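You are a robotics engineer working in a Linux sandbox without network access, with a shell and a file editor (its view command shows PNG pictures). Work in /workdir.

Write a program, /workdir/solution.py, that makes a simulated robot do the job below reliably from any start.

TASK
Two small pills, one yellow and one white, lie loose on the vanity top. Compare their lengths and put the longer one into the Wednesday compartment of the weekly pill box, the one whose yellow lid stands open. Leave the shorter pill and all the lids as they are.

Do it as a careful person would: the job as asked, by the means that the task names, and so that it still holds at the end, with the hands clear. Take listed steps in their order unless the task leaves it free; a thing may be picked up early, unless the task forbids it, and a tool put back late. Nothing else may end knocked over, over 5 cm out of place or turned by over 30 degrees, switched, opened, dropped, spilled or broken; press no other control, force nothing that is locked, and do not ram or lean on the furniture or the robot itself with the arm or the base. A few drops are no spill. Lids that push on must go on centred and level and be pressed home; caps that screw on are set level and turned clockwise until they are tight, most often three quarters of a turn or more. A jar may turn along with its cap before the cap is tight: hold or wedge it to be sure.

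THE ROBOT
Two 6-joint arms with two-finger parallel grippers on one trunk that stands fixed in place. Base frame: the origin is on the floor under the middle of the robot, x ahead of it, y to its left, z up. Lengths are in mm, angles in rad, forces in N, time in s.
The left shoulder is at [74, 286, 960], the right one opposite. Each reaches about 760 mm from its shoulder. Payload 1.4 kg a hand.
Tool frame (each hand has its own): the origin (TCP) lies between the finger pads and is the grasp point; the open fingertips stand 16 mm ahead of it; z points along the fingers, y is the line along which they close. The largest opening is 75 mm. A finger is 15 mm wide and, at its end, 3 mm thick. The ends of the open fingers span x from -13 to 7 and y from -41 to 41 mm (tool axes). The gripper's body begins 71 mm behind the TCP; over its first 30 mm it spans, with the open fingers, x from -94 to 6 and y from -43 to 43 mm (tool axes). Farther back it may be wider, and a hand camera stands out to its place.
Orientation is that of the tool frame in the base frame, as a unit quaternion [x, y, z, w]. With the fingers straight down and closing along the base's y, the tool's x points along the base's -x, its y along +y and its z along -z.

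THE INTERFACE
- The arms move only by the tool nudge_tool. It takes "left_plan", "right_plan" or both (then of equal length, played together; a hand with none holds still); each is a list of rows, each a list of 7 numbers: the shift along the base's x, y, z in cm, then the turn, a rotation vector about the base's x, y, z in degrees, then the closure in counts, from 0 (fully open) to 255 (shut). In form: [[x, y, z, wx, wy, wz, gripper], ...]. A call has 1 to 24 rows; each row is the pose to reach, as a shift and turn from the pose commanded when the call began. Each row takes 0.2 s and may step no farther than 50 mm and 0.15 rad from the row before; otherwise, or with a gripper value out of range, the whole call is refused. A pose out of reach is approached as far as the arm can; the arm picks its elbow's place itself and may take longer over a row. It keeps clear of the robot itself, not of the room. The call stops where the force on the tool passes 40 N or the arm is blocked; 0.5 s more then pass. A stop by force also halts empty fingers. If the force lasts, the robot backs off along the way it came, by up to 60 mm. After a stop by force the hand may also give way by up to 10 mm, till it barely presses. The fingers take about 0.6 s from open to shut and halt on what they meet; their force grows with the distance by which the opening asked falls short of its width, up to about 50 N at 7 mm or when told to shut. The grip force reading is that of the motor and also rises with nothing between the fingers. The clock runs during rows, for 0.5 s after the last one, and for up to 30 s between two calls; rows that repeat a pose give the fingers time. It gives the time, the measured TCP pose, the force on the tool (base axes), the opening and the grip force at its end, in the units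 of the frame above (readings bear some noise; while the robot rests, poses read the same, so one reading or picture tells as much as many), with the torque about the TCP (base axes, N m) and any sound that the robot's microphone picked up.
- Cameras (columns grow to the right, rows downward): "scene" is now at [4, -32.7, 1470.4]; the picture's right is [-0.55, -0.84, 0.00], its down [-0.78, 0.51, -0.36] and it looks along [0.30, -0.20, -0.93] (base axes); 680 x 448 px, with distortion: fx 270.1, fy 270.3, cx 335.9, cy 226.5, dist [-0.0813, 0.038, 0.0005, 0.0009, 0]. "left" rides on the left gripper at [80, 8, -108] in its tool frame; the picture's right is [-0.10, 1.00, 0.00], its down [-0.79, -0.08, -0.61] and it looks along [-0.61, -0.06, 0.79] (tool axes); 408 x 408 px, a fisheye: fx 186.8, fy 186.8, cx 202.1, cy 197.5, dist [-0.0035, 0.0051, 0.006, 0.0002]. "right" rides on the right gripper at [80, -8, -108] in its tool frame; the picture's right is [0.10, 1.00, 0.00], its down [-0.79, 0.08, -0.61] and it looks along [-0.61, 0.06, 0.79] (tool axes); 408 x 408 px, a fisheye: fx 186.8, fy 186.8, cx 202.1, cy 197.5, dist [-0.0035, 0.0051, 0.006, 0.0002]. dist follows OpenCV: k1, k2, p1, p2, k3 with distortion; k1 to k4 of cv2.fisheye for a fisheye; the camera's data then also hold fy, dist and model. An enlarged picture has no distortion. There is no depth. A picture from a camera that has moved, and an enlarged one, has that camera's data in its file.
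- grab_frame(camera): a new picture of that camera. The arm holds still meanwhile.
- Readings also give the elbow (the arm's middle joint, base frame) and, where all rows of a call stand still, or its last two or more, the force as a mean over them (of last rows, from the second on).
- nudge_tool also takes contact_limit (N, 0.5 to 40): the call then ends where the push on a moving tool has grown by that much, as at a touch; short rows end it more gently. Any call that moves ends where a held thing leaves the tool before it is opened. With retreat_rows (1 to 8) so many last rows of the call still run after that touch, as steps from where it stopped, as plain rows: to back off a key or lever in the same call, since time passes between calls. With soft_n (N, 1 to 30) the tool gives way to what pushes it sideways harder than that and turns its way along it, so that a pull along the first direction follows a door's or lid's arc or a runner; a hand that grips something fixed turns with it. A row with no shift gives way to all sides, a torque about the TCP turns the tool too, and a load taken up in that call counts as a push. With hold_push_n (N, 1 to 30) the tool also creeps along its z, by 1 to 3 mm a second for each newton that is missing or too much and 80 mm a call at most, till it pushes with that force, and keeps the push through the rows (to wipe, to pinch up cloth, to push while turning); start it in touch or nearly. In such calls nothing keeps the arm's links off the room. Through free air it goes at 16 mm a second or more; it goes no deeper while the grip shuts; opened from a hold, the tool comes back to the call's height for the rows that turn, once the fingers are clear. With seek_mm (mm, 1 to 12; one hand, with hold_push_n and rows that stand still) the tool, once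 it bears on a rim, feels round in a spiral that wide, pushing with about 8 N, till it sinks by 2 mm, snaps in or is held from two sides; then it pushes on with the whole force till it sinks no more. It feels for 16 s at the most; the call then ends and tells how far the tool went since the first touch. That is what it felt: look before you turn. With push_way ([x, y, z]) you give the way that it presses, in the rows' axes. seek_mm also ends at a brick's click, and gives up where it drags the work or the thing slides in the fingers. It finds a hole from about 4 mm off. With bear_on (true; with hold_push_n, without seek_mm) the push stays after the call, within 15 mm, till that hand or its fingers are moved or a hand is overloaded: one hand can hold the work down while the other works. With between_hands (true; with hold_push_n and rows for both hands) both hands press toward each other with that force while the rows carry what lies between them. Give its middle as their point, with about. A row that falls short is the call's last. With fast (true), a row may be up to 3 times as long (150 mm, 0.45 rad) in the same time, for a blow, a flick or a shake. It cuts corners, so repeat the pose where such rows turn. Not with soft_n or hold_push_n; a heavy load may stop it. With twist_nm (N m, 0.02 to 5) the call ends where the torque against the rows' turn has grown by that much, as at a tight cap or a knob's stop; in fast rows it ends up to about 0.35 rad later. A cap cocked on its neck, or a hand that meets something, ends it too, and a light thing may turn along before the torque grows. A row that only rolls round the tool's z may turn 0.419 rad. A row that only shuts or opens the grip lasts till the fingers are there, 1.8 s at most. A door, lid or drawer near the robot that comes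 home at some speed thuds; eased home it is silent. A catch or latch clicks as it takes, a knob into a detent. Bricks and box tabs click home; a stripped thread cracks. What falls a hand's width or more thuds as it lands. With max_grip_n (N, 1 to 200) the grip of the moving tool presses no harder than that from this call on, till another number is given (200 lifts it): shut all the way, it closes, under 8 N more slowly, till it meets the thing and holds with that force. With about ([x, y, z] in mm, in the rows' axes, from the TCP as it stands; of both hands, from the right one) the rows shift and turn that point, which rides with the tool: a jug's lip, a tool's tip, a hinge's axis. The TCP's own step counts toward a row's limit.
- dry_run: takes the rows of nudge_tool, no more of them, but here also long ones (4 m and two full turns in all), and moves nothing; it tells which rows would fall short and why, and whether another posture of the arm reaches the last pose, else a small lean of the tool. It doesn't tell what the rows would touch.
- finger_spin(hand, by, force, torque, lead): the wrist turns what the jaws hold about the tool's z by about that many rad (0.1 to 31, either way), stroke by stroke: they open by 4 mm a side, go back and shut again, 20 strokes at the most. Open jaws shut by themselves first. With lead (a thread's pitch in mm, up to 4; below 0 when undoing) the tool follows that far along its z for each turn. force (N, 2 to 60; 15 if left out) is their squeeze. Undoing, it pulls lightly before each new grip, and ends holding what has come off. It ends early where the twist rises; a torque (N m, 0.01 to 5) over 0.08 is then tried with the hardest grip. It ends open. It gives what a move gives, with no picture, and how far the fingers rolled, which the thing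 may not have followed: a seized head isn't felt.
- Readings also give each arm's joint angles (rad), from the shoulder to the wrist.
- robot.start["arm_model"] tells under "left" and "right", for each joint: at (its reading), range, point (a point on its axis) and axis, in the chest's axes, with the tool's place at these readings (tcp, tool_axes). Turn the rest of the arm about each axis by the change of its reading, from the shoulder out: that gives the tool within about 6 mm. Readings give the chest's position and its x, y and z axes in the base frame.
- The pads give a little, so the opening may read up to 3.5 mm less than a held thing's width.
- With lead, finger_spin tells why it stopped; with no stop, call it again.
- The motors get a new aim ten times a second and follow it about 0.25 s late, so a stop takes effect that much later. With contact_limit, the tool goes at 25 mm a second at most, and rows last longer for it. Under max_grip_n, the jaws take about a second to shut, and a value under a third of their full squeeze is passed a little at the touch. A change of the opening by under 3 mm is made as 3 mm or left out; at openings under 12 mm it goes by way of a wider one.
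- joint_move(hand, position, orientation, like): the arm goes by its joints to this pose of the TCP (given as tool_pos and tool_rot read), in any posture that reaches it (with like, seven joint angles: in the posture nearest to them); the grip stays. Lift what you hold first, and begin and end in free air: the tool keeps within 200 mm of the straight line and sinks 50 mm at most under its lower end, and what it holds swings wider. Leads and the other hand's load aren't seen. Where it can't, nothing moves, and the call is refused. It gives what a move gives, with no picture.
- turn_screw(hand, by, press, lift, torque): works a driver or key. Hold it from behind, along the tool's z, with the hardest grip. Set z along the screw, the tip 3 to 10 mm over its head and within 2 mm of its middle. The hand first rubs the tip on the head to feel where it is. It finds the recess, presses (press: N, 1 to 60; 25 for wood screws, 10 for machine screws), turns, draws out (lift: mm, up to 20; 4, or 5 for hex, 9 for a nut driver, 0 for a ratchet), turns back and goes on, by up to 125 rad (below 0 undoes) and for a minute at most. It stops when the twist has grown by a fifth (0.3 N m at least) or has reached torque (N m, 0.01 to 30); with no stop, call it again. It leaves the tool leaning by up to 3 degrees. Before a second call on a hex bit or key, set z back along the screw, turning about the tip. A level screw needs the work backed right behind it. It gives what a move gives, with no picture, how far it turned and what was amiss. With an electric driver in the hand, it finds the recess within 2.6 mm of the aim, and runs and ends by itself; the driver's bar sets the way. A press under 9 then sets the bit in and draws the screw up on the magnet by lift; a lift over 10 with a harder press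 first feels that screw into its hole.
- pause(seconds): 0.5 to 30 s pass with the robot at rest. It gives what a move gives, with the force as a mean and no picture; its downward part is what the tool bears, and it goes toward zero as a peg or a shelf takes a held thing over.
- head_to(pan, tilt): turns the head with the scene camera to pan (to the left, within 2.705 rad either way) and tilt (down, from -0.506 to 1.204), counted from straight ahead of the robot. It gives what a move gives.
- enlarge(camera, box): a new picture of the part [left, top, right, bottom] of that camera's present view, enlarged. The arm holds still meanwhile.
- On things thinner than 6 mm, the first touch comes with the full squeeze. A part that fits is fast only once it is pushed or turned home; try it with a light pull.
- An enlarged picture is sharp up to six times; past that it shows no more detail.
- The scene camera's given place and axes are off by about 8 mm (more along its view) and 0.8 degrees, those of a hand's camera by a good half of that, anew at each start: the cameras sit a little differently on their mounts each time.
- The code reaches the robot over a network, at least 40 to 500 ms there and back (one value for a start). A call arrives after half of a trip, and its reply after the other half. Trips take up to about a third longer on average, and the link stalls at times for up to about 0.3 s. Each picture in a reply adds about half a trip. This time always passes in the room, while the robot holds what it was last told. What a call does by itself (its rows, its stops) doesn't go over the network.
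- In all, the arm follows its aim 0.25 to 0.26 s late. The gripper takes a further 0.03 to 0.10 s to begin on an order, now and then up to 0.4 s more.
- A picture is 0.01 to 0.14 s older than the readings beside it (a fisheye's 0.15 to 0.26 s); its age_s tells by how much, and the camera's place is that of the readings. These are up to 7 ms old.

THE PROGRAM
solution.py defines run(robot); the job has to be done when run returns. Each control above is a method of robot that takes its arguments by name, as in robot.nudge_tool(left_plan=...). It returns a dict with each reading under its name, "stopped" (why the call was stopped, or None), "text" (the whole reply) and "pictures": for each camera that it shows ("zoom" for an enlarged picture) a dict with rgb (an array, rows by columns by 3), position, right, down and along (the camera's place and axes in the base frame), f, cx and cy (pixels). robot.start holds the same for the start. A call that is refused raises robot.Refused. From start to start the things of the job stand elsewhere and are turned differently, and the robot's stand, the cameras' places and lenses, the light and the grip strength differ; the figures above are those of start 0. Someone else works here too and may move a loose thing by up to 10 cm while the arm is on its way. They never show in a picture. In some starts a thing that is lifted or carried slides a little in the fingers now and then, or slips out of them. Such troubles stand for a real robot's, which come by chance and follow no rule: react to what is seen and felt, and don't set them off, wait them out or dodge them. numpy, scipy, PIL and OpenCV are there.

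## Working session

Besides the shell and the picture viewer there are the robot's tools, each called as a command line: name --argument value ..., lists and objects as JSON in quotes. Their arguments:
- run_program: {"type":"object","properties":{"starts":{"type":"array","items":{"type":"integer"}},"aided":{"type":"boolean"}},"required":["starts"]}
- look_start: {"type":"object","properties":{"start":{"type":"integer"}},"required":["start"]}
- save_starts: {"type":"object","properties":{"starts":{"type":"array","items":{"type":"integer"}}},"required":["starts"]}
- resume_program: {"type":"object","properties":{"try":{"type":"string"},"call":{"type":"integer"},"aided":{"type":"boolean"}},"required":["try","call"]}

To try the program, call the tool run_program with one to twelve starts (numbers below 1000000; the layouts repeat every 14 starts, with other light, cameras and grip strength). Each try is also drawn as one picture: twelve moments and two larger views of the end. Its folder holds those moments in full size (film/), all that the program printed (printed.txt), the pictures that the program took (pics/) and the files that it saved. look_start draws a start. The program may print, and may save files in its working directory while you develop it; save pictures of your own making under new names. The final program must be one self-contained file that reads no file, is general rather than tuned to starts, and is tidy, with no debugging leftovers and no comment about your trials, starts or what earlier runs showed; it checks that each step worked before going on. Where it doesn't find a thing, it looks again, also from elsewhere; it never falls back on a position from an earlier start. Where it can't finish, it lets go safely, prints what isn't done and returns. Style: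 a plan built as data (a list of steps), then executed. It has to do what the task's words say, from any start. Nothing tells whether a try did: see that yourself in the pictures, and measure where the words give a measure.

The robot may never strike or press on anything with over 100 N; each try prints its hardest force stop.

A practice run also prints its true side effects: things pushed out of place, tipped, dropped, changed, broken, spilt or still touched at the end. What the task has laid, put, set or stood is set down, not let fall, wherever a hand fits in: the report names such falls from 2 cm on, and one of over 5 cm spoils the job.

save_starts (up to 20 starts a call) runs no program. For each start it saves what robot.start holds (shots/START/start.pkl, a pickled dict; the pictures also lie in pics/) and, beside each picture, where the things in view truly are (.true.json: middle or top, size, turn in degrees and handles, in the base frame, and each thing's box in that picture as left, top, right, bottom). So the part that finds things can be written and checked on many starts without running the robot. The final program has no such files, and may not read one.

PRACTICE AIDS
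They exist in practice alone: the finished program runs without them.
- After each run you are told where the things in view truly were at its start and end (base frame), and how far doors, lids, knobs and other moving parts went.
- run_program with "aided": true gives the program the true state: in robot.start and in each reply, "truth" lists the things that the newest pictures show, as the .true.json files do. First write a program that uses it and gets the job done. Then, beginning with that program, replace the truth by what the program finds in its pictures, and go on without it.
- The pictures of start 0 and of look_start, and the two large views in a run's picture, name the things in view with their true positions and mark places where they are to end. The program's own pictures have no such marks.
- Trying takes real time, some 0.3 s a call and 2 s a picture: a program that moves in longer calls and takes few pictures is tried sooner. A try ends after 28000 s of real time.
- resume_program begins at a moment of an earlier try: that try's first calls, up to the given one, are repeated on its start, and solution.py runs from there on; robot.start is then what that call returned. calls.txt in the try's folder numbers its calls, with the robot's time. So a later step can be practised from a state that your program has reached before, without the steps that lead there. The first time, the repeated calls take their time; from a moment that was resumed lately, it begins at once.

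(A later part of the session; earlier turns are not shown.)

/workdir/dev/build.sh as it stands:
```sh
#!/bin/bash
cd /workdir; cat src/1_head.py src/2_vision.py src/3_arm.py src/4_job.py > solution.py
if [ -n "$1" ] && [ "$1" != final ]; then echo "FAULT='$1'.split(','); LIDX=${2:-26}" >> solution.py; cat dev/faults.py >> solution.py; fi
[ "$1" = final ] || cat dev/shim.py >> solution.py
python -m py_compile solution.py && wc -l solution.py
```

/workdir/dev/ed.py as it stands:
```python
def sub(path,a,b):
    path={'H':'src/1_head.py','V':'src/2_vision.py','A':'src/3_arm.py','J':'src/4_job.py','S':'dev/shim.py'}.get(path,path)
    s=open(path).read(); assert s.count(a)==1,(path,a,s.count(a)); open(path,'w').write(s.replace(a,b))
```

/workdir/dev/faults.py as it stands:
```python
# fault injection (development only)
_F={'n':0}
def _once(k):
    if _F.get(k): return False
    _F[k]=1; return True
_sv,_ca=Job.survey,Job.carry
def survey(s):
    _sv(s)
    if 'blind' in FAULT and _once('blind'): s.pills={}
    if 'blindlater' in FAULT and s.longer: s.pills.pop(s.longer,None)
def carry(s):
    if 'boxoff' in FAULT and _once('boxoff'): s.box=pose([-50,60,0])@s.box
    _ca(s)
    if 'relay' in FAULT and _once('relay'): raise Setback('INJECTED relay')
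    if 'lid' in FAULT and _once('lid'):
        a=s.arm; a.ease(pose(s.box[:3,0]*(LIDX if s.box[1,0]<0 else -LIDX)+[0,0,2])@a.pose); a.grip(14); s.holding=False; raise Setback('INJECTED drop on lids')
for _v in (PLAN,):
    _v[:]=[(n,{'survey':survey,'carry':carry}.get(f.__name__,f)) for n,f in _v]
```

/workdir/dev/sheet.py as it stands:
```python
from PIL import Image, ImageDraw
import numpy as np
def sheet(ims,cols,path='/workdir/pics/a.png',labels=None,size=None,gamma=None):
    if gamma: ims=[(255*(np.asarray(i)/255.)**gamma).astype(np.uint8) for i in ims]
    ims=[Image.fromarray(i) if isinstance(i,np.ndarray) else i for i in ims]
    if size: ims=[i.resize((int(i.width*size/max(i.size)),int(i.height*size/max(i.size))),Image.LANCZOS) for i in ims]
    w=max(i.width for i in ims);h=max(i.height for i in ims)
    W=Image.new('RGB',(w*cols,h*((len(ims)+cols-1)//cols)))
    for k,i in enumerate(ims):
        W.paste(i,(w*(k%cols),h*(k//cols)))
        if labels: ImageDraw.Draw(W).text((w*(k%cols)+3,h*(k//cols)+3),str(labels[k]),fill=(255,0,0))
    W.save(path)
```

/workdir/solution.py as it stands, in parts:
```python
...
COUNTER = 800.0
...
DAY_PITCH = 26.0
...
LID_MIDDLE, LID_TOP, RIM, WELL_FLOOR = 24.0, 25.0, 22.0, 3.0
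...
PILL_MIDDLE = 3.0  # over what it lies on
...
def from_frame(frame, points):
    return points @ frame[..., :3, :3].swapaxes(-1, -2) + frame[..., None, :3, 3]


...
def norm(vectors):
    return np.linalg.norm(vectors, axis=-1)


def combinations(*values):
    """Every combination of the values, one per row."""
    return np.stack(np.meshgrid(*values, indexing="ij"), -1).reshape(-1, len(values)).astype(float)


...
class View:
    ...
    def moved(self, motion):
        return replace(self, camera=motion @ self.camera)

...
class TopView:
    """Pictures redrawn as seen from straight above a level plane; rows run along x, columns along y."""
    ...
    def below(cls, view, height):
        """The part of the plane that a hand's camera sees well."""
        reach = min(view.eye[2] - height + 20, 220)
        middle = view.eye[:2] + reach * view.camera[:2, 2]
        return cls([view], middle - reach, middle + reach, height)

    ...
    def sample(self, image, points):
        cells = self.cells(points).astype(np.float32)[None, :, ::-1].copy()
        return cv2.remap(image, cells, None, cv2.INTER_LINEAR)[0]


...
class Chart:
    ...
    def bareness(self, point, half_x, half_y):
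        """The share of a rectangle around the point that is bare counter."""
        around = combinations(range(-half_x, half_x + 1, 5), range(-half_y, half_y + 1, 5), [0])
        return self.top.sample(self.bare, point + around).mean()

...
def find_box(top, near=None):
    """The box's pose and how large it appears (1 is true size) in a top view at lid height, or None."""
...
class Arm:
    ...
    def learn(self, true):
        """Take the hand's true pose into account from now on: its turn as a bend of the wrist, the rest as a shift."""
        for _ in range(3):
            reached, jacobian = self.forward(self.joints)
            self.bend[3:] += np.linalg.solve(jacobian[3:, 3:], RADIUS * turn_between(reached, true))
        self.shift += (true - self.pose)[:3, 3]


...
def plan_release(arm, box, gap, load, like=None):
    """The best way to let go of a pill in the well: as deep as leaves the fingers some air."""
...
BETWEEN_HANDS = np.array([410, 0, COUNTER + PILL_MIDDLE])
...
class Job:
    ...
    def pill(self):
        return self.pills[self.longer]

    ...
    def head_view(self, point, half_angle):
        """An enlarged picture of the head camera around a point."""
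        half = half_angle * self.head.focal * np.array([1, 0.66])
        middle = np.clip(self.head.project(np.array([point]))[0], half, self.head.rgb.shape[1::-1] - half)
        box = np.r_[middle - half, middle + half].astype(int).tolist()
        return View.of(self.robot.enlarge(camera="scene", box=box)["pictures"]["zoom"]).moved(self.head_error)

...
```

run_program --starts '[56,57,53]'

```text
start 56: the program ran to its end; ended at 221 s after 99 calls; force stops 0; side effects: none; picture: runs/026_start56/film.png
truly, at the start (base frame, mm): Wednesday well top [461.0, -40.0, 802.0], turned -46.0 degrees; Saturday lid middle [515.0, -97.0, 824.0], turned to -0.0 degrees (shut 0.0, open 125.0); Friday lid middle [497.0, -78.0, 824.0], turned to -0.0 degrees (shut 0.0, open 125.0); Sunday lid middle [533.0, -116.0, 824.0], turned to -0.0 degrees (shut 0.0, open 125.0); Thursday lid middle [479.0, -60.0, 824.0], turned to -0.0 degrees (shut 0.0, open 125.0); pill box middle [479.0, -59.0, 811.0], turned -46.0 degrees; Tuesday lid middle [442.0, -22.0, 824.0], turned to -0.0 degrees (shut 0.0, open 125.0); Monday lid middle [424.0, -4.0, 824.0], turned to -0.0 degrees (shut 0.0, open 125.0); Wednesday lid middle [485.0, -18.0, 842.0], turned to 120.0 degrees (shut 0.0, open 125.0); nail brush middle [672.0, -361.0, 817.0], turned -86.0 degrees
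truly, at the end (base frame, mm): fish oil capsule middle [456.0, -44.0, 807.0], turned 44.0 degrees; Wednesday well top [462.0, -41.0, 802.0], turned -46.0 degrees; vitamin tablet middle [464.0, -177.0, 802.0], turned -94.0 degrees; Sunday lid middle [533.0, -116.0, 824.0], turned to -0.0 degrees (shut 0.0, open 125.0)
truly, parts that move: Saturday lid turns from 0 (shut) to 125 (open) degrees: -0 at the start, -0 to -0 on the way, -0 at the end; Friday lid turns from 0 (shut) to 125 (open) degrees: -0 at the start, -0 to -0 on the way, -0 at the end; Sunday lid turns from 0 (shut) to 125 (open) degrees: -0 at the start, -0 to -0 on the way, -0 at the end; Thursday lid turns from 0 (shut) to 125 (open) degrees: -0 at the start, -0 to -0 on the way, -0 at the end; Tuesday lid turns from 0 (shut) to 125 (open) degrees: -0 at the start, -0 to -0 on the way, -0 at the end; Monday lid turns from 0 (shut) to 125 (open) degrees: -0 at the start, -0 to -0 on the way, -0 at the end; Wednesday lid turns from 0 (shut) to 125 (open) degrees: 120 at the start, 120 to 120 on the way, 120 at the end; dental drawer slides from 0 (shut) to 380 (open) mm: 0 at the start, 0 to 0 on the way, 0 at the end
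the white pill is 8 mm long, the yellow pill is 15 mm long
could not carry it to the Wednesday well: INJECTED drop on lids
done: the yellow pill is in the Wednesday well

start 57: the program ran to its end; ended at 242 s after 97 calls; force stops 0; side effects: none; picture: runs/026_start57/film.png
truly, at the start (base frame, mm): Wednesday well top [438.0, -4.0, 802.0], turned 33.0 degrees; Wednesday lid middle [420.0, 24.0, 842.0], turned to 120.0 degrees (shut 0.0, open 125.0); Monday lid middle [395.0, -33.0, 824.0], turned to -0.0 degrees (shut 0.0, open 125.0); Tuesday lid middle [417.0, -19.0, 824.0], turned to -0.0 degrees (shut 0.0, open 125.0); Thursday lid middle [460.0, 10.0, 824.0], turned to -0.0 degrees (shut 0.0, open 125.0); pill box middle [460.0, 10.0, 811.0], turned 33.0 degrees; Friday lid middle [482.0, 24.0, 824.0], turned to -0.0 degrees (shut 0.0, open 125.0); Saturday lid middle [504.0, 38.0, 824.0], turned to -0.0 degrees (shut 0.0, open 125.0); Sunday lid middle [526.0, 52.0, 824.0], turned to -0.0 degrees (shut 0.0, open 125.0)
truly, at the end (base frame, mm): fish oil capsule middle [437.0, -1.0, 807.0], turned 123.0 degrees; Wednesday well top [437.0, -4.0, 802.0], turned 33.0 degrees; vitamin tablet middle [455.0, -81.0, 802.0], turned -86.0 degrees; Monday lid middle [394.0, -33.0, 824.0], turned to -0.0 degrees (shut 0.0, open 125.0)
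truly, parts that move: Wednesday lid turns from 0 (shut) to 125 (open) degrees: 120 at the start, 120 to 120 on the way, 120 at the end; Monday lid turns from 0 (shut) to 125 (open) degrees: -0 at the start, -0 to -0 on the way, -0 at the end; Tuesday lid turns from 0 (shut) to 125 (open) degrees: -0 at the start, -0 to -0 on the way, -0 at the end; Thursday lid turns from 0 (shut) to 125 (open) degrees: -0 at the start, -0 to -0 on the way, -0 at the end; Friday lid turns from 0 (shut) to 125 (open) degrees: -0 at the start, -0 to -0 on the way, -0 at the end; Saturday lid turns from 0 (shut) to 125 (open) degrees: -0 at the start, -0 to -0 on the way, -0 at the end; Sunday lid turns from 0 (shut) to 125 (open) degrees: -0 at the start, -0 to -0 on the way, -0 at the end; dental drawer slides from 0 (shut) to 380 (open) mm: 0 at the start, 0 to 0 on the way, 0 at the end
the white pill is 8 mm long, the yellow pill is 15 mm long
could not carry it to the Wednesday well: INJECTED drop on lids
done: the yellow pill is in the Wednesday well

start 53: the program ran to its end; ended at 229 s after 94 calls; force stops 0; side effects: none; picture: runs/026_start53/film.png
truly, at the start (base frame, mm): Wednesday well top [498.0, -131.0, 802.0], turned 105.0 degrees; Wednesday lid middle [466.0, -139.0, 842.0], turned to 120.0 degrees (shut 0.0, open 125.0); Monday lid middle [512.0, -181.0, 824.0], turned to -0.0 degrees (shut 0.0, open 125.0); Tuesday lid middle [505.0, -156.0, 824.0], turned to -0.0 degrees (shut 0.0, open 125.0); Thursday lid middle [492.0, -106.0, 824.0], turned to -0.0 degrees (shut 0.0, open 125.0); pill box middle [491.0, -106.0, 811.0], turned 105.0 degrees; Friday lid middle [485.0, -81.0, 824.0], turned to -0.0 degrees (shut 0.0, open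 125.0); Saturday lid middle [479.0, -55.0, 824.0], turned to -0.0 degrees (shut 0.0, open 125.0); Sunday lid middle [472.0, -30.0, 824.0], turned to -0.0 degrees (shut 0.0, open 125.0); nail brush middle [610.0, -345.0, 817.0], turned -88.0 degrees; toothbrush middle [668.0, -265.0, 808.0], turned -1.0 degrees; toothbrush middle [673.0, -226.0, 808.0], turned -14.0 degrees; sponge middle [636.0, -96.0, 816.0]; dental drawer middle [499.0, -423.0, 650.0], slid to 0.0 (shut 0.0, open 380.0)
truly, at the end (base frame, mm): fish oil capsule middle [491.0, -132.0, 807.0], turned 31.0 degrees; Wednesday well top [498.0, -132.0, 802.0], turned 105.0 degrees; vitamin tablet middle [409.0, -153.0, 802.0], turned -96.0 degrees; Wednesday lid middle [466.0, -140.0, 842.0], turned to 120.0 degrees (shut 0.0, open 125.0); Monday lid middle [512.0, -182.0, 824.0], turned to -0.0 degrees (shut 0.0, open 125.0); Tuesday lid middle [505.0, -157.0, 824.0], turned to -0.0 degrees (shut 0.0, open 125.0); nail brush middle [610.0, -345.0, 817.0], turned -88.0 degrees; dental drawer middle [499.0, -423.0, 650.0], slid to 0.0 (shut 0.0, open 380.0); Thursday lid middle [492.0, -106.0, 824.0], turned to -0.0 degrees (shut 0.0, open 125.0); pill box middle [491.0, -107.0, 811.0], turned 105.0 degrees; Friday lid middle [485.0, -81.0, 824.0], turned to -0.0 degrees (shut 0.0, open 125.0)
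truly, parts that move: Wednesday lid turns from 0 (shut) to 125 (open) degrees: 120 at the start, 120 to 120 on the way, 120 at the end; Monday lid turns from 0 (shut) to 125 (open) degrees: -0 at the start, -0 to -0 on the way, -0 at the end; Tuesday lid turns from 0 (shut) to 125 (open) degrees: -0 at the start, -0 to -0 on the way, -0 at the end; Thursday lid turns from 0 (shut) to 125 (open) degrees: -0 at the start, -0 to -0 on the way, -0 at the end; Friday lid turns from 0 (shut) to 125 (open) degrees: -0 at the start, -0 to -0 on the way, -0 at the end; Saturday lid turns from 0 (shut) to 125 (open) degrees: -0 at the start, -0 to -0 on the way, -0 at the end; Sunday lid turns from 0 (shut) to 125 (open) degrees: -0 at the start, -0 to -0 on the way, -0 at the end; dental drawer slides from 0 (shut) to 380 (open) mm: 0 at the start, 0 to 0 on the way, 0 at the end
the white pill is 8 mm long, the yellow pill is 16 mm long
could not carry it to the Wednesday well: INJECTED drop on lids
done: the yellow pill is in the Wednesday well
```

```bash
cd /workdir; python - <<'EOF'
import sys; sys.path.insert(0,'dev')
from ed import sub
sub('J','''    def look(self):
        """Learn from the hand's camera where the hand and the box are. Returns the view, and if it has the box."""
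        view, true = self.arm.look(self.chart)
        self.arm.learn(true)
        found = find_box(TopView.below(view, COUNTER + LID_MIDDLE), self.box)
        if found:
            self.box = found[0]
        return view, bool(found)
''','''    def spot_box(self, top):
        """Bring the box's place up to date from a top view. Returns whether it is seen."""
        found = find_box(top, self.box)
        if found:
            self.box = found[0]
        return bool(found)

    def glance_at_box(self):
        """See with the head camera whether the box has been moved. Returns whether it is seen."""
        middle = self.box[:3, 3]
        view = self.head_view(middle, 0.35)
        return self.spot_box(TopView([view], middle[:2] - 230, middle[:2] + 230, COUNTER + LID_MIDDLE))

    def look(self):
        """Learn from the hand's camera where the hand and the box are. Returns the view, and if it has the box."""
        view, true = self.arm.look(self.chart)
        self.arm.learn(true)
        return view, self.spot_box(TopView.below(view, COUNTER + LID_MIDDLE))
''')
sub('J','''        view = self.head_view(self.box[:3, 3], 0.35)
        found = find_box(TopView([view], self.box[:2, 3] - 230, self.box[:2, 3] + 230, COUNTER + LID_MIDDLE), self.box)
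        if found:
            self.box = found[0]
''','''        self.glance_at_box()
''')
sub('J','''                if not self.look()[1]:
''','''                if not (self.look()[1] or self.glance_at_box()):
''')
sub('J','''        arm, obstacles = self.arm, self.obstacles()
        spots = BETWEEN_HANDS + combinations(range(-60, 61, 20), range(-140, 141, 20), [0])
        free = [spot for spot in spots if self.chart.bareness(spot, 40, 40) > 0.95 and norm((obstacles - spot)[:, :2]).min() > 45]
''','''        self.glance_at_box()
        arm, obstacles = self.arm, self.obstacles()
        spots = BETWEEN_HANDS + combinations(range(-60, 61, 20), range(-140, 141, 20), [0])
        free = [spot for spot in spots
                if self.chart.bareness(spot, 40, 40) > 0.95 and norm((obstacles - spot)[:, :2]).min() > 45]
''')
EOF
dev/build.sh final; awk 'length>120{print FILENAME": "FNR": "$0}' src/*; python -m pyflakes solution.py 2>&1 | head
```

```text
1162 solution.py
src/2_vision.py: 227:         return np.array([top.sample(image, from_frame(frame, (points + [day * DAY_PITCH, 0, 0]) * size + outward * normals))
src/3_arm.py: 25:         self.home, self.limits, self.pivots, axes = (np.array(model[key])[self.used] for key in ("at", "range", "point", "axis"))
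src/3_arm.py: 236:     outline = np.c_[np.cos(angles) * (pill.length + 1) / 2, np.sin(angles) * (pill.width + 1) / 2, np.full(20, PILL_MIDDLE)]
src/3_arm.py: 295:     scores = 3 * np.minimum(clear, 2) + 0.3 * np.minimum(clear, 4) - 0.4 * height - 0.03 * pitch - 0.08 * abs(roll) - 0.1 * abs(offset)
src/4_job.py: 206:         releases = [plan_release(arm, self.box, pinch.gap - 1.5 if pinch else 6, 8) for arm, pinch in zip(self.arms, pinches)]
python3.13: No module named pyflakes
```

```bash
cd /workdir; python - <<'EOF'
import sys; sys.path.insert(0,'dev')
from ed import sub
sub('V','''        return np.array([top.sample(image, from_frame(frame, (points + [day * DAY_PITCH, 0, 0]) * size + outward * normals))
                         for day, image in images.items()])
''','''        edges = {day: (points + [day * DAY_PITCH, 0, 0]) * size + outward * normals for day in images}
        return np.array([top.sample(image, from_frame(frame, edges[day])) for day, image in images.items()])
''')
sub('A','''        self.home, self.limits, self.pivots, axes = (np.array(model[key])[self.used] for key in ("at", "range", "point", "axis"))
        self.pivots, self.axes = self.pivots + chest, axes / norm(axes)[:, None]
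''','''        self.home, self.limits, pivots, axes = (np.array(model[key])[self.used]
                                                for key in ("at", "range", "point", "axis"))
        self.pivots, self.axes = pivots + chest, axes / norm(axes)[:, None]
''')
sub('A','''    outline = np.c_[np.cos(angles) * (pill.length + 1) / 2, np.sin(angles) * (pill.width + 1) / 2, np.full(20, PILL_MIDDLE)]
''','''    outline = np.c_[np.cos(angles), np.sin(angles), np.ones(20)]
    outline *= [(pill.length + 1) / 2, (pill.width + 1) / 2, PILL_MIDDLE]
''')
sub('A','''    scores = 3 * np.minimum(clear, 2) + 0.3 * np.minimum(clear, 4) - 0.4 * height - 0.03 * pitch - 0.08 * abs(roll) - 0.1 * abs(offset)
''','''    scores = (3 * np.minimum(clear, 2) + 0.3 * np.minimum(clear, 4) - 0.4 * height
              - 0.03 * pitch - 0.08 * abs(roll) - 0.1 * abs(offset))
''')
sub('J','''        releases = [plan_release(arm, self.box, pinch.gap - 1.5 if pinch else 6, 8) for arm, pinch in zip(self.arms, pinches)]
''','''        releases = [plan_release(arm, self.box, gap=pinch.gap - 1.5 if pinch else 6, load=8)
                    for arm, pinch in zip(self.arms, pinches)]
''')
EOF
dev/build.sh final; awk 'length>120{print FILENAME": "FNR": "$0}' src/*; python - <<'EOF'
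import ast,re,collections
src=open('/workdir/solution.py').read(); t=ast.parse(src)
names=[]
for n in ast.walk(t):
    if isinstance(n,(ast.FunctionDef,ast.ClassDef)): names.append(n.name)
    if isinstance(n,ast.Name) and isinstance(n.ctx,ast.Store): names.append(n.id)
    if isinstance(n,ast.alias): names.append(n.asname or n.name)
print('used once:',[n for n in set(names) if len(re.findall(r'\b'+re.escape(n)+r'\b',src))<2])
print(re.findall(r'.*(?:open\(|pickle|truth|start \d|trial).*',src))
EOF
cp solution.py final_v1.py; tail -c 300 solution.py
```

```text
1166 solution.py
used once: []
[]
eak
    if not any(execute(job, HANDS_CLEAR) for _ in range(3)):
        print("not done: the hands are not clear")
    if job.in_well:
        print(f"done: the {job.longer} pill is in the Wednesday well")
    else:
        print("not done: the longer pill has not been seen in the Wednesday well")
```

run_program --starts '[1401,2802,4203,5604,7005,8406,9807]'

```text
start 1401: the program ran to its end; ended at 140 s after 60 calls; force stops 0; side effects: none; picture: runs/027_start1401/film.png
truly, at the start (base frame, mm): Wednesday well top [438.0, -4.0, 802.0], turned 33.0 degrees; Wednesday lid middle [420.0, 24.0, 842.0], turned to 120.0 degrees (shut 0.0, open 125.0); Monday lid middle [395.0, -33.0, 824.0], turned to -0.0 degrees (shut 0.0, open 125.0); Tuesday lid middle [417.0, -19.0, 824.0], turned to -0.0 degrees (shut 0.0, open 125.0); Thursday lid middle [460.0, 10.0, 824.0], turned to -0.0 degrees (shut 0.0, open 125.0); pill box middle [460.0, 10.0, 811.0], turned 33.0 degrees; Friday lid middle [482.0, 24.0, 824.0], turned to -0.0 degrees (shut 0.0, open 125.0); Saturday lid middle [504.0, 38.0, 824.0], turned to -0.0 degrees (shut 0.0, open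 125.0); Sunday lid middle [526.0, 52.0, 824.0], turned to -0.0 degrees (shut 0.0, open 125.0); sponge middle [670.0, 13.0, 816.0]
truly, at the end (base frame, mm): fish oil capsule middle [438.0, -2.0, 807.0], turned 123.0 degrees; Wednesday well top [438.0, -4.0, 802.0], turned 33.0 degrees
truly, parts that move: Wednesday lid turns from 0 (shut) to 125 (open) degrees: 120 at the start, 120 to 120 on the way, 120 at the end; Monday lid turns from 0 (shut) to 125 (open) degrees: -0 at the start, -0 to -0 on the way, 0 at the end; Tuesday lid turns from 0 (shut) to 125 (open) degrees: -0 at the start, -0 to -0 on the way, -0 at the end; Thursday lid turns from 0 (shut) to 125 (open) degrees: -0 at the start, -0 to -0 on the way, -0 at the end; Friday lid turns from 0 (shut) to 125 (open) degrees: -0 at the start, -0 to -0 on the way, -0 at the end; Saturday lid turns from 0 (shut) to 125 (open) degrees: -0 at the start, -0 to -0 on the way, -0 at the end; Sunday lid turns from 0 (shut) to 125 (open) degrees: -0 at the start, -0 to -0 on the way, -0 at the end; dental drawer slides from 0 (shut) to 380 (open) mm: 0 at the start, 0 to 0 on the way, 0 at the end
the white pill is 8 mm long, the yellow pill is 15 mm long
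done: the yellow pill is in the Wednesday well

start 2802: the program ran to its end; ended at 140 s after 56 calls; force stops 0; side effects: none; picture: runs/027_start2802/film.png
truly, at the start (base frame, mm): Wednesday well top [441.0, -31.0, 802.0], turned 0.0 degrees; Monday lid middle [389.0, -32.0, 824.0], turned to -0.0 degrees (shut 0.0, open 125.0); Wednesday lid middle [441.0, 2.0, 842.0], turned to 120.0 degrees (shut 0.0, open 125.0); Tuesday lid middle [415.0, -32.0, 824.0], turned to -0.0 degrees (shut 0.0, open 125.0); Thursday lid middle [467.0, -31.0, 824.0], turned to -0.0 degrees (shut 0.0, open 125.0); pill box middle [467.0, -30.0, 811.0], turned 0.0 degrees; Friday lid middle [493.0, -31.0, 824.0], turned to -0.0 degrees (shut 0.0, open 125.0); Saturday lid middle [519.0, -31.0, 824.0], turned to -0.0 degrees (shut 0.0, open 125.0); Sunday lid middle [545.0, -31.0, 824.0], turned to -0.0 degrees (shut 0.0, open 125.0); nail brush middle [617.0, -303.0, 817.0], turned -86.0 degrees; toothbrush middle [673.0, -222.0, 808.0], turned 1.0 degrees; toothbrush middle [676.0, -182.0, 808.0], turned -12.0 degrees; sponge middle [636.0, -53.0, 816.0]; dental drawer middle [509.0, -385.0, 650.0], slid to 0.0 (shut 0.0, open 380.0)
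truly, at the end (base frame, mm): fish oil capsule middle [441.0, -30.0, 807.0], turned 92.0 degrees; Wednesday well top [441.0, -31.0, 802.0], turned 0.0 degrees; vitamin tablet middle [410.0, -116.0, 802.0], turned -94.0 degrees
truly, parts that move: Monday lid turns from 0 (shut) to 125 (open) degrees: -0 at the start, -0 to -0 on the way, -0 at the end; Wednesday lid turns from 0 (shut) to 125 (open) degrees: 120 at the start, 120 to 120 on the way, 120 at the end; Tuesday lid turns from 0 (shut) to 125 (open) degrees: -0 at the start, -0 to -0 on the way, -0 at the end; Thursday lid turns from 0 (shut) to 125 (open) degrees: -0 at the start, -0 to -0 on the way, -0 at the end; Friday lid turns from 0 (shut) to 125 (open) degrees: -0 at the start, -0 to -0 on the way, -0 at the end; Saturday lid turns from 0 (shut) to 125 (open) degrees: -0 at the start, -0 to -0 on the way, -0 at the end; Sunday lid turns from 0 (shut) to 125 (open) degrees: -0 at the start, -0 to -0 on the way, -0 at the end; dental drawer slides from 0 (shut) to 380 (open) mm: 0 at the start, 0 to 0 on the way, 0 at the end
the white pill is 8 mm long, the yellow pill is 15 mm long
done: the yellow pill is in the Wednesday well

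start 4203: the program ran to its end; ended at 154 s after 60 calls; force stops 0; side effects: none; picture: runs/027_start4203/film.png
truly, at the start (base frame, mm): Wednesday well top [536.0, -164.0, 802.0], turned -99.0 degrees; Sunday lid middle [520.0, -266.0, 824.0], turned to -0.0 degrees (shut 0.0, open 125.0); Saturday lid middle [524.0, -241.0, 824.0], turned to -0.0 degrees (shut 0.0, open 125.0); Friday lid middle [527.0, -215.0, 824.0], turned to -0.0 degrees (shut 0.0, open 125.0); Thursday lid middle [531.0, -189.0, 824.0], turned to -0.0 degrees (shut 0.0, open 125.0); pill box middle [532.0, -189.0, 811.0], turned -99.0 degrees; Tuesday lid middle [539.0, -138.0, 824.0], turned to -0.0 degrees (shut 0.0, open 125.0); Wednesday lid middle [568.0, -168.0, 842.0], turned to 120.0 degrees (shut 0.0, open 125.0); Monday lid middle [543.0, -112.0, 824.0], turned to -0.0 degrees (shut 0.0, open 125.0); nail brush middle [678.0, -303.0, 817.0], turned -85.0 degrees
truly, at the end (base frame, mm): fish oil capsule middle [535.0, -163.0, 807.0], turned -9.0 degrees; Wednesday well top [536.0, -163.0, 802.0], turned -99.0 degrees; Sunday lid middle [520.0, -266.0, 824.0], turned to -0.0 degrees (shut 0.0, open 125.0); Saturday lid middle [524.0, -240.0, 824.0], turned to -0.0 degrees (shut 0.0, open 125.0); Friday lid middle [528.0, -215.0, 824.0], turned to -0.0 degrees (shut 0.0, open 125.0); Thursday lid middle [531.0, -189.0, 824.0], turned to -0.0 degrees (shut 0.0, open 125.0); pill box middle [532.0, -189.0, 811.0], turned -99.0 degrees; vitamin tablet middle [466.0, -123.0, 802.0], turned -93.0 degrees
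truly, parts that move: Sunday lid turns from 0 (shut) to 125 (open) degrees: -0 at the start, -0 to -0 on the way, -0 at the end; Saturday lid turns from 0 (shut) to 125 (open) degrees: -0 at the start, -0 to -0 on the way, -0 at the end; Friday lid turns from 0 (shut) to 125 (open) degrees: -0 at the start, -0 to -0 on the way, -0 at the end; Thursday lid turns from 0 (shut) to 125 (open) degrees: -0 at the start, -0 to -0 on the way, -0 at the end; Tuesday lid turns from 0 (shut) to 125 (open) degrees: -0 at the start, -0 to -0 on the way, -0 at the end; Wednesday lid turns from 0 (shut) to 125 (open) degrees: 120 at the start, 120 to 120 on the way, 120 at the end; Monday lid turns from 0 (shut) to 125 (open) degrees: -0 at the start, -0 to -0 on the way, -0 at the end; dental drawer slides from 0 (shut) to 380 (open) mm: 0 at the start, 0 to 0 on the way, 0 at the end
the white pill is 8 mm long, the yellow pill is 15 mm long
done: the yellow pill is in the Wednesday well

start 5604: the program ran to its end; ended at 200 s after 72 calls; force stops 0; side effects: none; picture: runs/027_start5604/film.png
truly, at the start (base frame, mm): Wednesday well top [450.0, -106.0, 802.0], turned 78.0 degrees; Monday lid middle [440.0, -157.0, 824.0], turned to -0.0 degrees (shut 0.0, open 125.0); Wednesday lid middle [418.0, -99.0, 842.0], turned to 120.0 degrees (shut 0.0, open 125.0); Tuesday lid middle [445.0, -132.0, 824.0], turned to -0.0 degrees (shut 0.0, open 125.0); Thursday lid middle [456.0, -81.0, 824.0], turned to -0.0 degrees (shut 0.0, open 125.0); pill box middle [455.0, -81.0, 811.0], turned 78.0 degrees; Friday lid middle [462.0, -56.0, 824.0], turned to -0.0 degrees (shut 0.0, open 125.0); Saturday lid middle [467.0, -30.0, 824.0], turned to -0.0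 degrees (shut 0.0, open 125.0); nail brush middle [581.0, -380.0, 817.0], turned -89.0 degrees; Sunday lid middle [473.0, -5.0, 824.0], turned to -0.0 degrees (shut 0.0, open 125.0); toothbrush middle [641.0, -302.0, 808.0], turned -2.0 degrees; sponge middle [610.0, -132.0, 816.0]; toothbrush middle [645.0, -262.0, 808.0], turned -15.0 degrees; dental drawer middle [469.0, -458.0, 650.0], slid to 0.0 (shut 0.0, open 380.0)
truly, at the end (base frame, mm): fish oil capsule middle [445.0, -112.0, 807.0], turned 167.0 degrees; Wednesday well top [450.0, -106.0, 802.0], turned 78.0 degrees; vitamin tablet middle [382.0, -186.0, 802.0], turned -97.0 degrees; Monday lid middle [440.0, -157.0, 824.0], turned to -0.0 degrees (shut 0.0, open 125.0); nail brush middle [581.0, -380.0, 817.0], turned -89.0 degrees; Tuesday lid middle [445.0, -132.0, 824.0], turned to -0.0 degrees (shut 0.0, open 125.0); Wednesday lid middle [418.0, -99.0, 842.0], turned to 120.0 degrees (shut 0.0, open 125.0); dental drawer middle [469.0, -458.0, 650.0], slid to 0.0 (shut 0.0, open 380.0); Thursday lid middle [456.0, -81.0, 824.0], turned to -0.0 degrees (shut 0.0, open 125.0); pill box middle [455.0, -81.0, 811.0], turned 78.0 degrees; comb middle [609.0, -570.0, 802.0], turned -4.0 degrees
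truly, parts that move: Monday lid turns from 0 (shut) to 125 (open) degrees: -0 at the start, -0 to -0 on the way, -0 at the end; Wednesday lid turns from 0 (shut) to 125 (open) degrees: 120 at the start, 120 to 120 on the way, 120 at the end; Tuesday lid turns from 0 (shut) to 125 (open) degrees: -0 at the start, -0 to -0 on the way, -0 at the end; Thursday lid turns from 0 (shut) to 125 (open) degrees: -0 at the start, -0 to -0 on the way, -0 at the end; Friday lid turns from 0 (shut) to 125 (open) degrees: -0 at the start, -0 to -0 on the way, -0 at the end; Saturday lid turns from 0 (shut) to 125 (open) degrees: -0 at the start, -0 to -0 on the way, -0 at the end; Sunday lid turns from 0 (shut) to 125 (open) degrees: -0 at the start, -0 to -0 on the way, -0 at the end; dental drawer slides from 0 (shut) to 380 (open) mm: 0 at the start, 0 to 0 on the way, 0 at the end
the white pill is 8 mm long, the yellow pill is 15 mm long
done: the yellow pill is in the Wednesday well

start 7005: the program ran to its end; ended at 219 s after 85 calls; force stops 0; side effects: none; picture: runs/027_start7005/film.png
truly, at the start (base frame, mm): Wednesday well top [490.0, -5.0, 802.0], turned 1.0 degrees; Monday lid middle [438.0, -7.0, 824.0], turned to -0.0 degrees (shut 0.0, open 125.0); Tuesday lid middle [464.0, -6.0, 824.0], turned to -0.0 degrees (shut 0.0, open 125.0); Wednesday lid middle [489.0, 28.0, 842.0], turned to 120.0 degrees (shut 0.0, open 125.0); Thursday lid middle [516.0, -5.0, 824.0], turned to -0.0 degrees (shut 0.0, open 125.0); pill box middle [516.0, -4.0, 811.0], turned 1.0 degrees; Friday lid middle [542.0, -4.0, 824.0], turned to -0.0 degrees (shut 0.0, open 125.0); Saturday lid middle [568.0, -4.0, 824.0], turned to -0.0 degrees (shut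 0.0, open 125.0); Sunday lid middle [594.0, -3.0, 824.0], turned to -0.0 degrees (shut 0.0, open 125.0); sponge middle [681.0, -42.0, 816.0]
truly, at the end (base frame, mm): fish oil capsule middle [489.0, -7.0, 811.0], turned -88.0 degrees; Wednesday well top [490.0, -5.0, 802.0], turned 1.0 degrees; vitamin tablet middle [463.0, -127.0, 802.0], turned -88.0 degrees
truly, parts that move: Monday lid turns from 0 (shut) to 125 (open) degrees: -0 at the start, -0 to -0 on the way, -0 at the end; Tuesday lid turns from 0 (shut) to 125 (open) degrees: -0 at the start, -0 to -0 on the way, -0 at the end; Wednesday lid turns from 0 (shut) to 125 (open) degrees: 120 at the start, 120 to 120 on the way, 120 at the end; Thursday lid turns from 0 (shut) to 125 (open) degrees: -0 at the start, -0 to -0 on the way, -0 at the end; Friday lid turns from 0 (shut) to 125 (open) degrees: -0 at the start, -0 to -0 on the way, -0 at the end; Saturday lid turns from 0 (shut) to 125 (open) degrees: -0 at the start, -0 to -0 on the way, -0 at the end; Sunday lid turns from 0 (shut) to 125 (open) degrees: -0 at the start, -0 to -0 on the way, -0 at the end; dental drawer slides from 0 (shut) to 380 (open) mm: 0 at the start, 0 to 0 on the way, 0 at the end
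the white pill is 8 mm long, the yellow pill is 16 mm long
could not reach for the pill: the pill is no longer where it was
done: the yellow pill is in the Wednesday well

start 8406: the program ran to its end; ended at 153 s after 64 calls; force stops 0; side effects: none; picture: runs/027_start8406/film.png
truly, at the start (base frame, mm): Wednesday well top [473.0, -1.0, 802.0], turned 73.0 degrees; Wednesday lid middle [442.0, 8.0, 842.0], turned to 120.0 degrees (shut 0.0, open 125.0); Tuesday lid middle [467.0, -26.0, 824.0], turned to -0.0 degrees (shut 0.0, open 125.0); Thursday lid middle [482.0, 23.0, 824.0], turned to -0.0 degrees (shut 0.0, open 125.0); Monday lid middle [459.0, -51.0, 824.0], turned to -0.0 degrees (shut 0.0, open 125.0); Friday lid middle [490.0, 48.0, 824.0], turned to -0.0 degrees (shut 0.0, open 125.0); pill box middle [481.0, 23.0, 811.0], turned 73.0 degrees; Saturday lid middle [497.0, 73.0, 824.0], turned to -0.0 degrees (shut 0.0, open 125.0); Sunday lid middle [505.0, 98.0, 824.0], turned to -0.0 degrees (shut 0.0, open 125.0); nail brush middle [623.0, -284.0, 817.0], turned -81.0 degrees; sponge middle [617.0, -34.0, 816.0]; toothbrush middle [671.0, -198.0, 808.0], turned 6.0 degrees; toothbrush middle [670.0, -158.0, 808.0], turned -7.0 degrees; grooming drawer middle [511.0, 113.0, 650.0], slid to 0.0 (shut 0.0, open 380.0); dental drawer middle [524.0, -377.0, 650.0], slid to 0.0 (shut 0.0, open 380.0)
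truly, at the end (base frame, mm): fish oil capsule middle [475.0, 0.0, 807.0], turned -29.0 degrees; Wednesday well top [474.0, 0.0, 802.0], turned 73.0 degrees; vitamin tablet middle [399.0, -120.0, 802.0], turned -89.0 degrees; nail brush middle [623.0, -284.0, 817.0], turned -81.0 degrees; dental drawer middle [524.0, -377.0, 650.0], slid to 0.0 (shut 0.0, open 380.0)
truly, parts that move: Wednesday lid turns from 0 (shut) to 125 (open) degrees: 120 at the start, 120 to 120 on the way, 120 at the end; Tuesday lid turns from 0 (shut) to 125 (open) degrees: -0 at the start, -0 to -0 on the way, -0 at the end; Thursday lid turns from 0 (shut) to 125 (open) degrees: -0 at the start, -0 to -0 on the way, -0 at the end; Monday lid turns from 0 (shut) to 125 (open) degrees: -0 at the start, -0 to -0 on the way, -0 at the end; Friday lid turns from 0 (shut) to 125 (open) degrees: -0 at the start, -0 to -0 on the way, -0 at the end; Saturday lid turns from 0 (shut) to 125 (open) degrees: -0 at the start, -0 to -0 on the way, -0 at the end; Sunday lid turns from 0 (shut) to 125 (open) degrees: -0 at the start, -0 to -0 on the way, -0 at the end; grooming drawer slides from 0 (shut) to 380 (open) mm: 0 at the start, 0 to 0 on the way, 0 at the end
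the white pill is 8 mm long, the yellow pill is 16 mm long
done: the yellow pill is in the Wednesday well

start 9807: the program ran to its end; ended at 221 s after 86 calls; force stops 0; side effects: none; picture: runs/027_start9807/film.png
truly, at the start (base frame, mm): Wednesday well top [600.0, -31.0, 802.0], turned 115.0 degrees; Sunday lid middle [557.0, 64.0, 824.0], turned to -0.0 degrees (shut 0.0, open 125.0); Wednesday lid middle [570.0, -45.0, 842.0], turned to 120.0 degrees (shut 0.0, open 125.0); Saturday lid middle [568.0, 40.0, 824.0], turned to -0.0 degrees (shut 0.0, open 125.0); Friday lid middle [579.0, 17.0, 824.0], turned to -0.0 degrees (shut 0.0, open 125.0); Thursday lid middle [590.0, -7.0, 824.0], turned to -0.0 degrees (shut 0.0, open 125.0); pill box middle [589.0, -7.0, 811.0], turned 115.0 degrees; Tuesday lid middle [612.0, -54.0, 824.0], turned to -0.0 degrees (shut 0.0, open 125.0); Monday lid middle [623.0, -78.0, 824.0], turned to -0.0 degrees (shut 0.0, open 125.0); sponge middle [698.0, 108.0, 816.0]; grooming drawer middle [579.0, 245.0, 650.0], slid to 0.0 (shut 0.0, open 380.0)
truly, at the end (base frame, mm): fish oil capsule middle [601.0, -32.0, 807.0], turned -76.0 degrees; Wednesday well top [600.0, -31.0, 802.0], turned 115.0 degrees
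truly, parts that move: Sunday lid turns from 0 (shut) to 125 (open) degrees: -0 at the start, -0 to -0 on the way, -0 at the end; Wednesday lid turns from 0 (shut) to 125 (open) degrees: 120 at the start, 120 to 120 on the way, 120 at the end; Saturday lid turns from 0 (shut) to 125 (open) degrees: -0 at the start, -0 to -0 on the way, -0 at the end; Friday lid turns from 0 (shut) to 125 (open) degrees: -0 at the start, -0 to -0 on the way, -0 at the end; Thursday lid turns from 0 (shut) to 125 (open) degrees: -0 at the start, -0 to -0 on the way, -0 at the end; Tuesday lid turns from 0 (shut) to 125 (open) degrees: -0 at the start, -0 to -0 on the way, -0 at the end; Monday lid turns from 0 (shut) to 125 (open) degrees: -0 at the start, -0 to -0 on the way, -0 at the end; grooming drawer slides from 0 (shut) to 380 (open) mm: 0 at the start, 0 to 0 on the way, 0 at the end
the white pill is 8 mm long, the yellow pill is 16 mm long
done: the yellow pill is in the Wednesday well
```

```bash
cd /workdir; ls runs/027_start7005/pics/*.png | sed 's/.*\///' | tr '\n' ' '; python - <<'EOF'
import sys,glob; sys.path.insert(0,'dev')
from sheet import sheet
from PIL import Image
import numpy as np
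fs=[f for f in sorted(glob.glob('runs/027_start7005/pics/*.png')) if ('right' in f or 'left' in f or 'zoom' in f) and '000_' not in f]
fs=fs[3:]
print(len(fs))
sheet([np.array(Image.open(f).convert('RGB')) for f in fs][-15:],5,labels=[f.split('/')[-1][:9] for f in fs][-15:],size=300)
EOF
```

```text
000_left.png 000_right.png 000_scene.png 008_scene.png 009_zoom.png 010_zoom.png 011_zoom.png 012_zoom.png 013_zoom.png 014_zoom.png 024_zoom.png 026_zoom.png 029_zoom.png 035_zoom.png 040_zoom.png 044_zoom.png 046_zoom.png 049_zoom.png 056_scene.png 057_zoom.png 058_zoom.png 059_zoom.png 060_zoom.png 061_zoom.png 062_zoom.png 070_zoom.png 074_zoom.png 077_zoom.png 079_zoom.png 083_zoom.png 088_zoom.png 090_zoom.png 093_zoom.png 095_zoom.png 105_zoom.png 27
```

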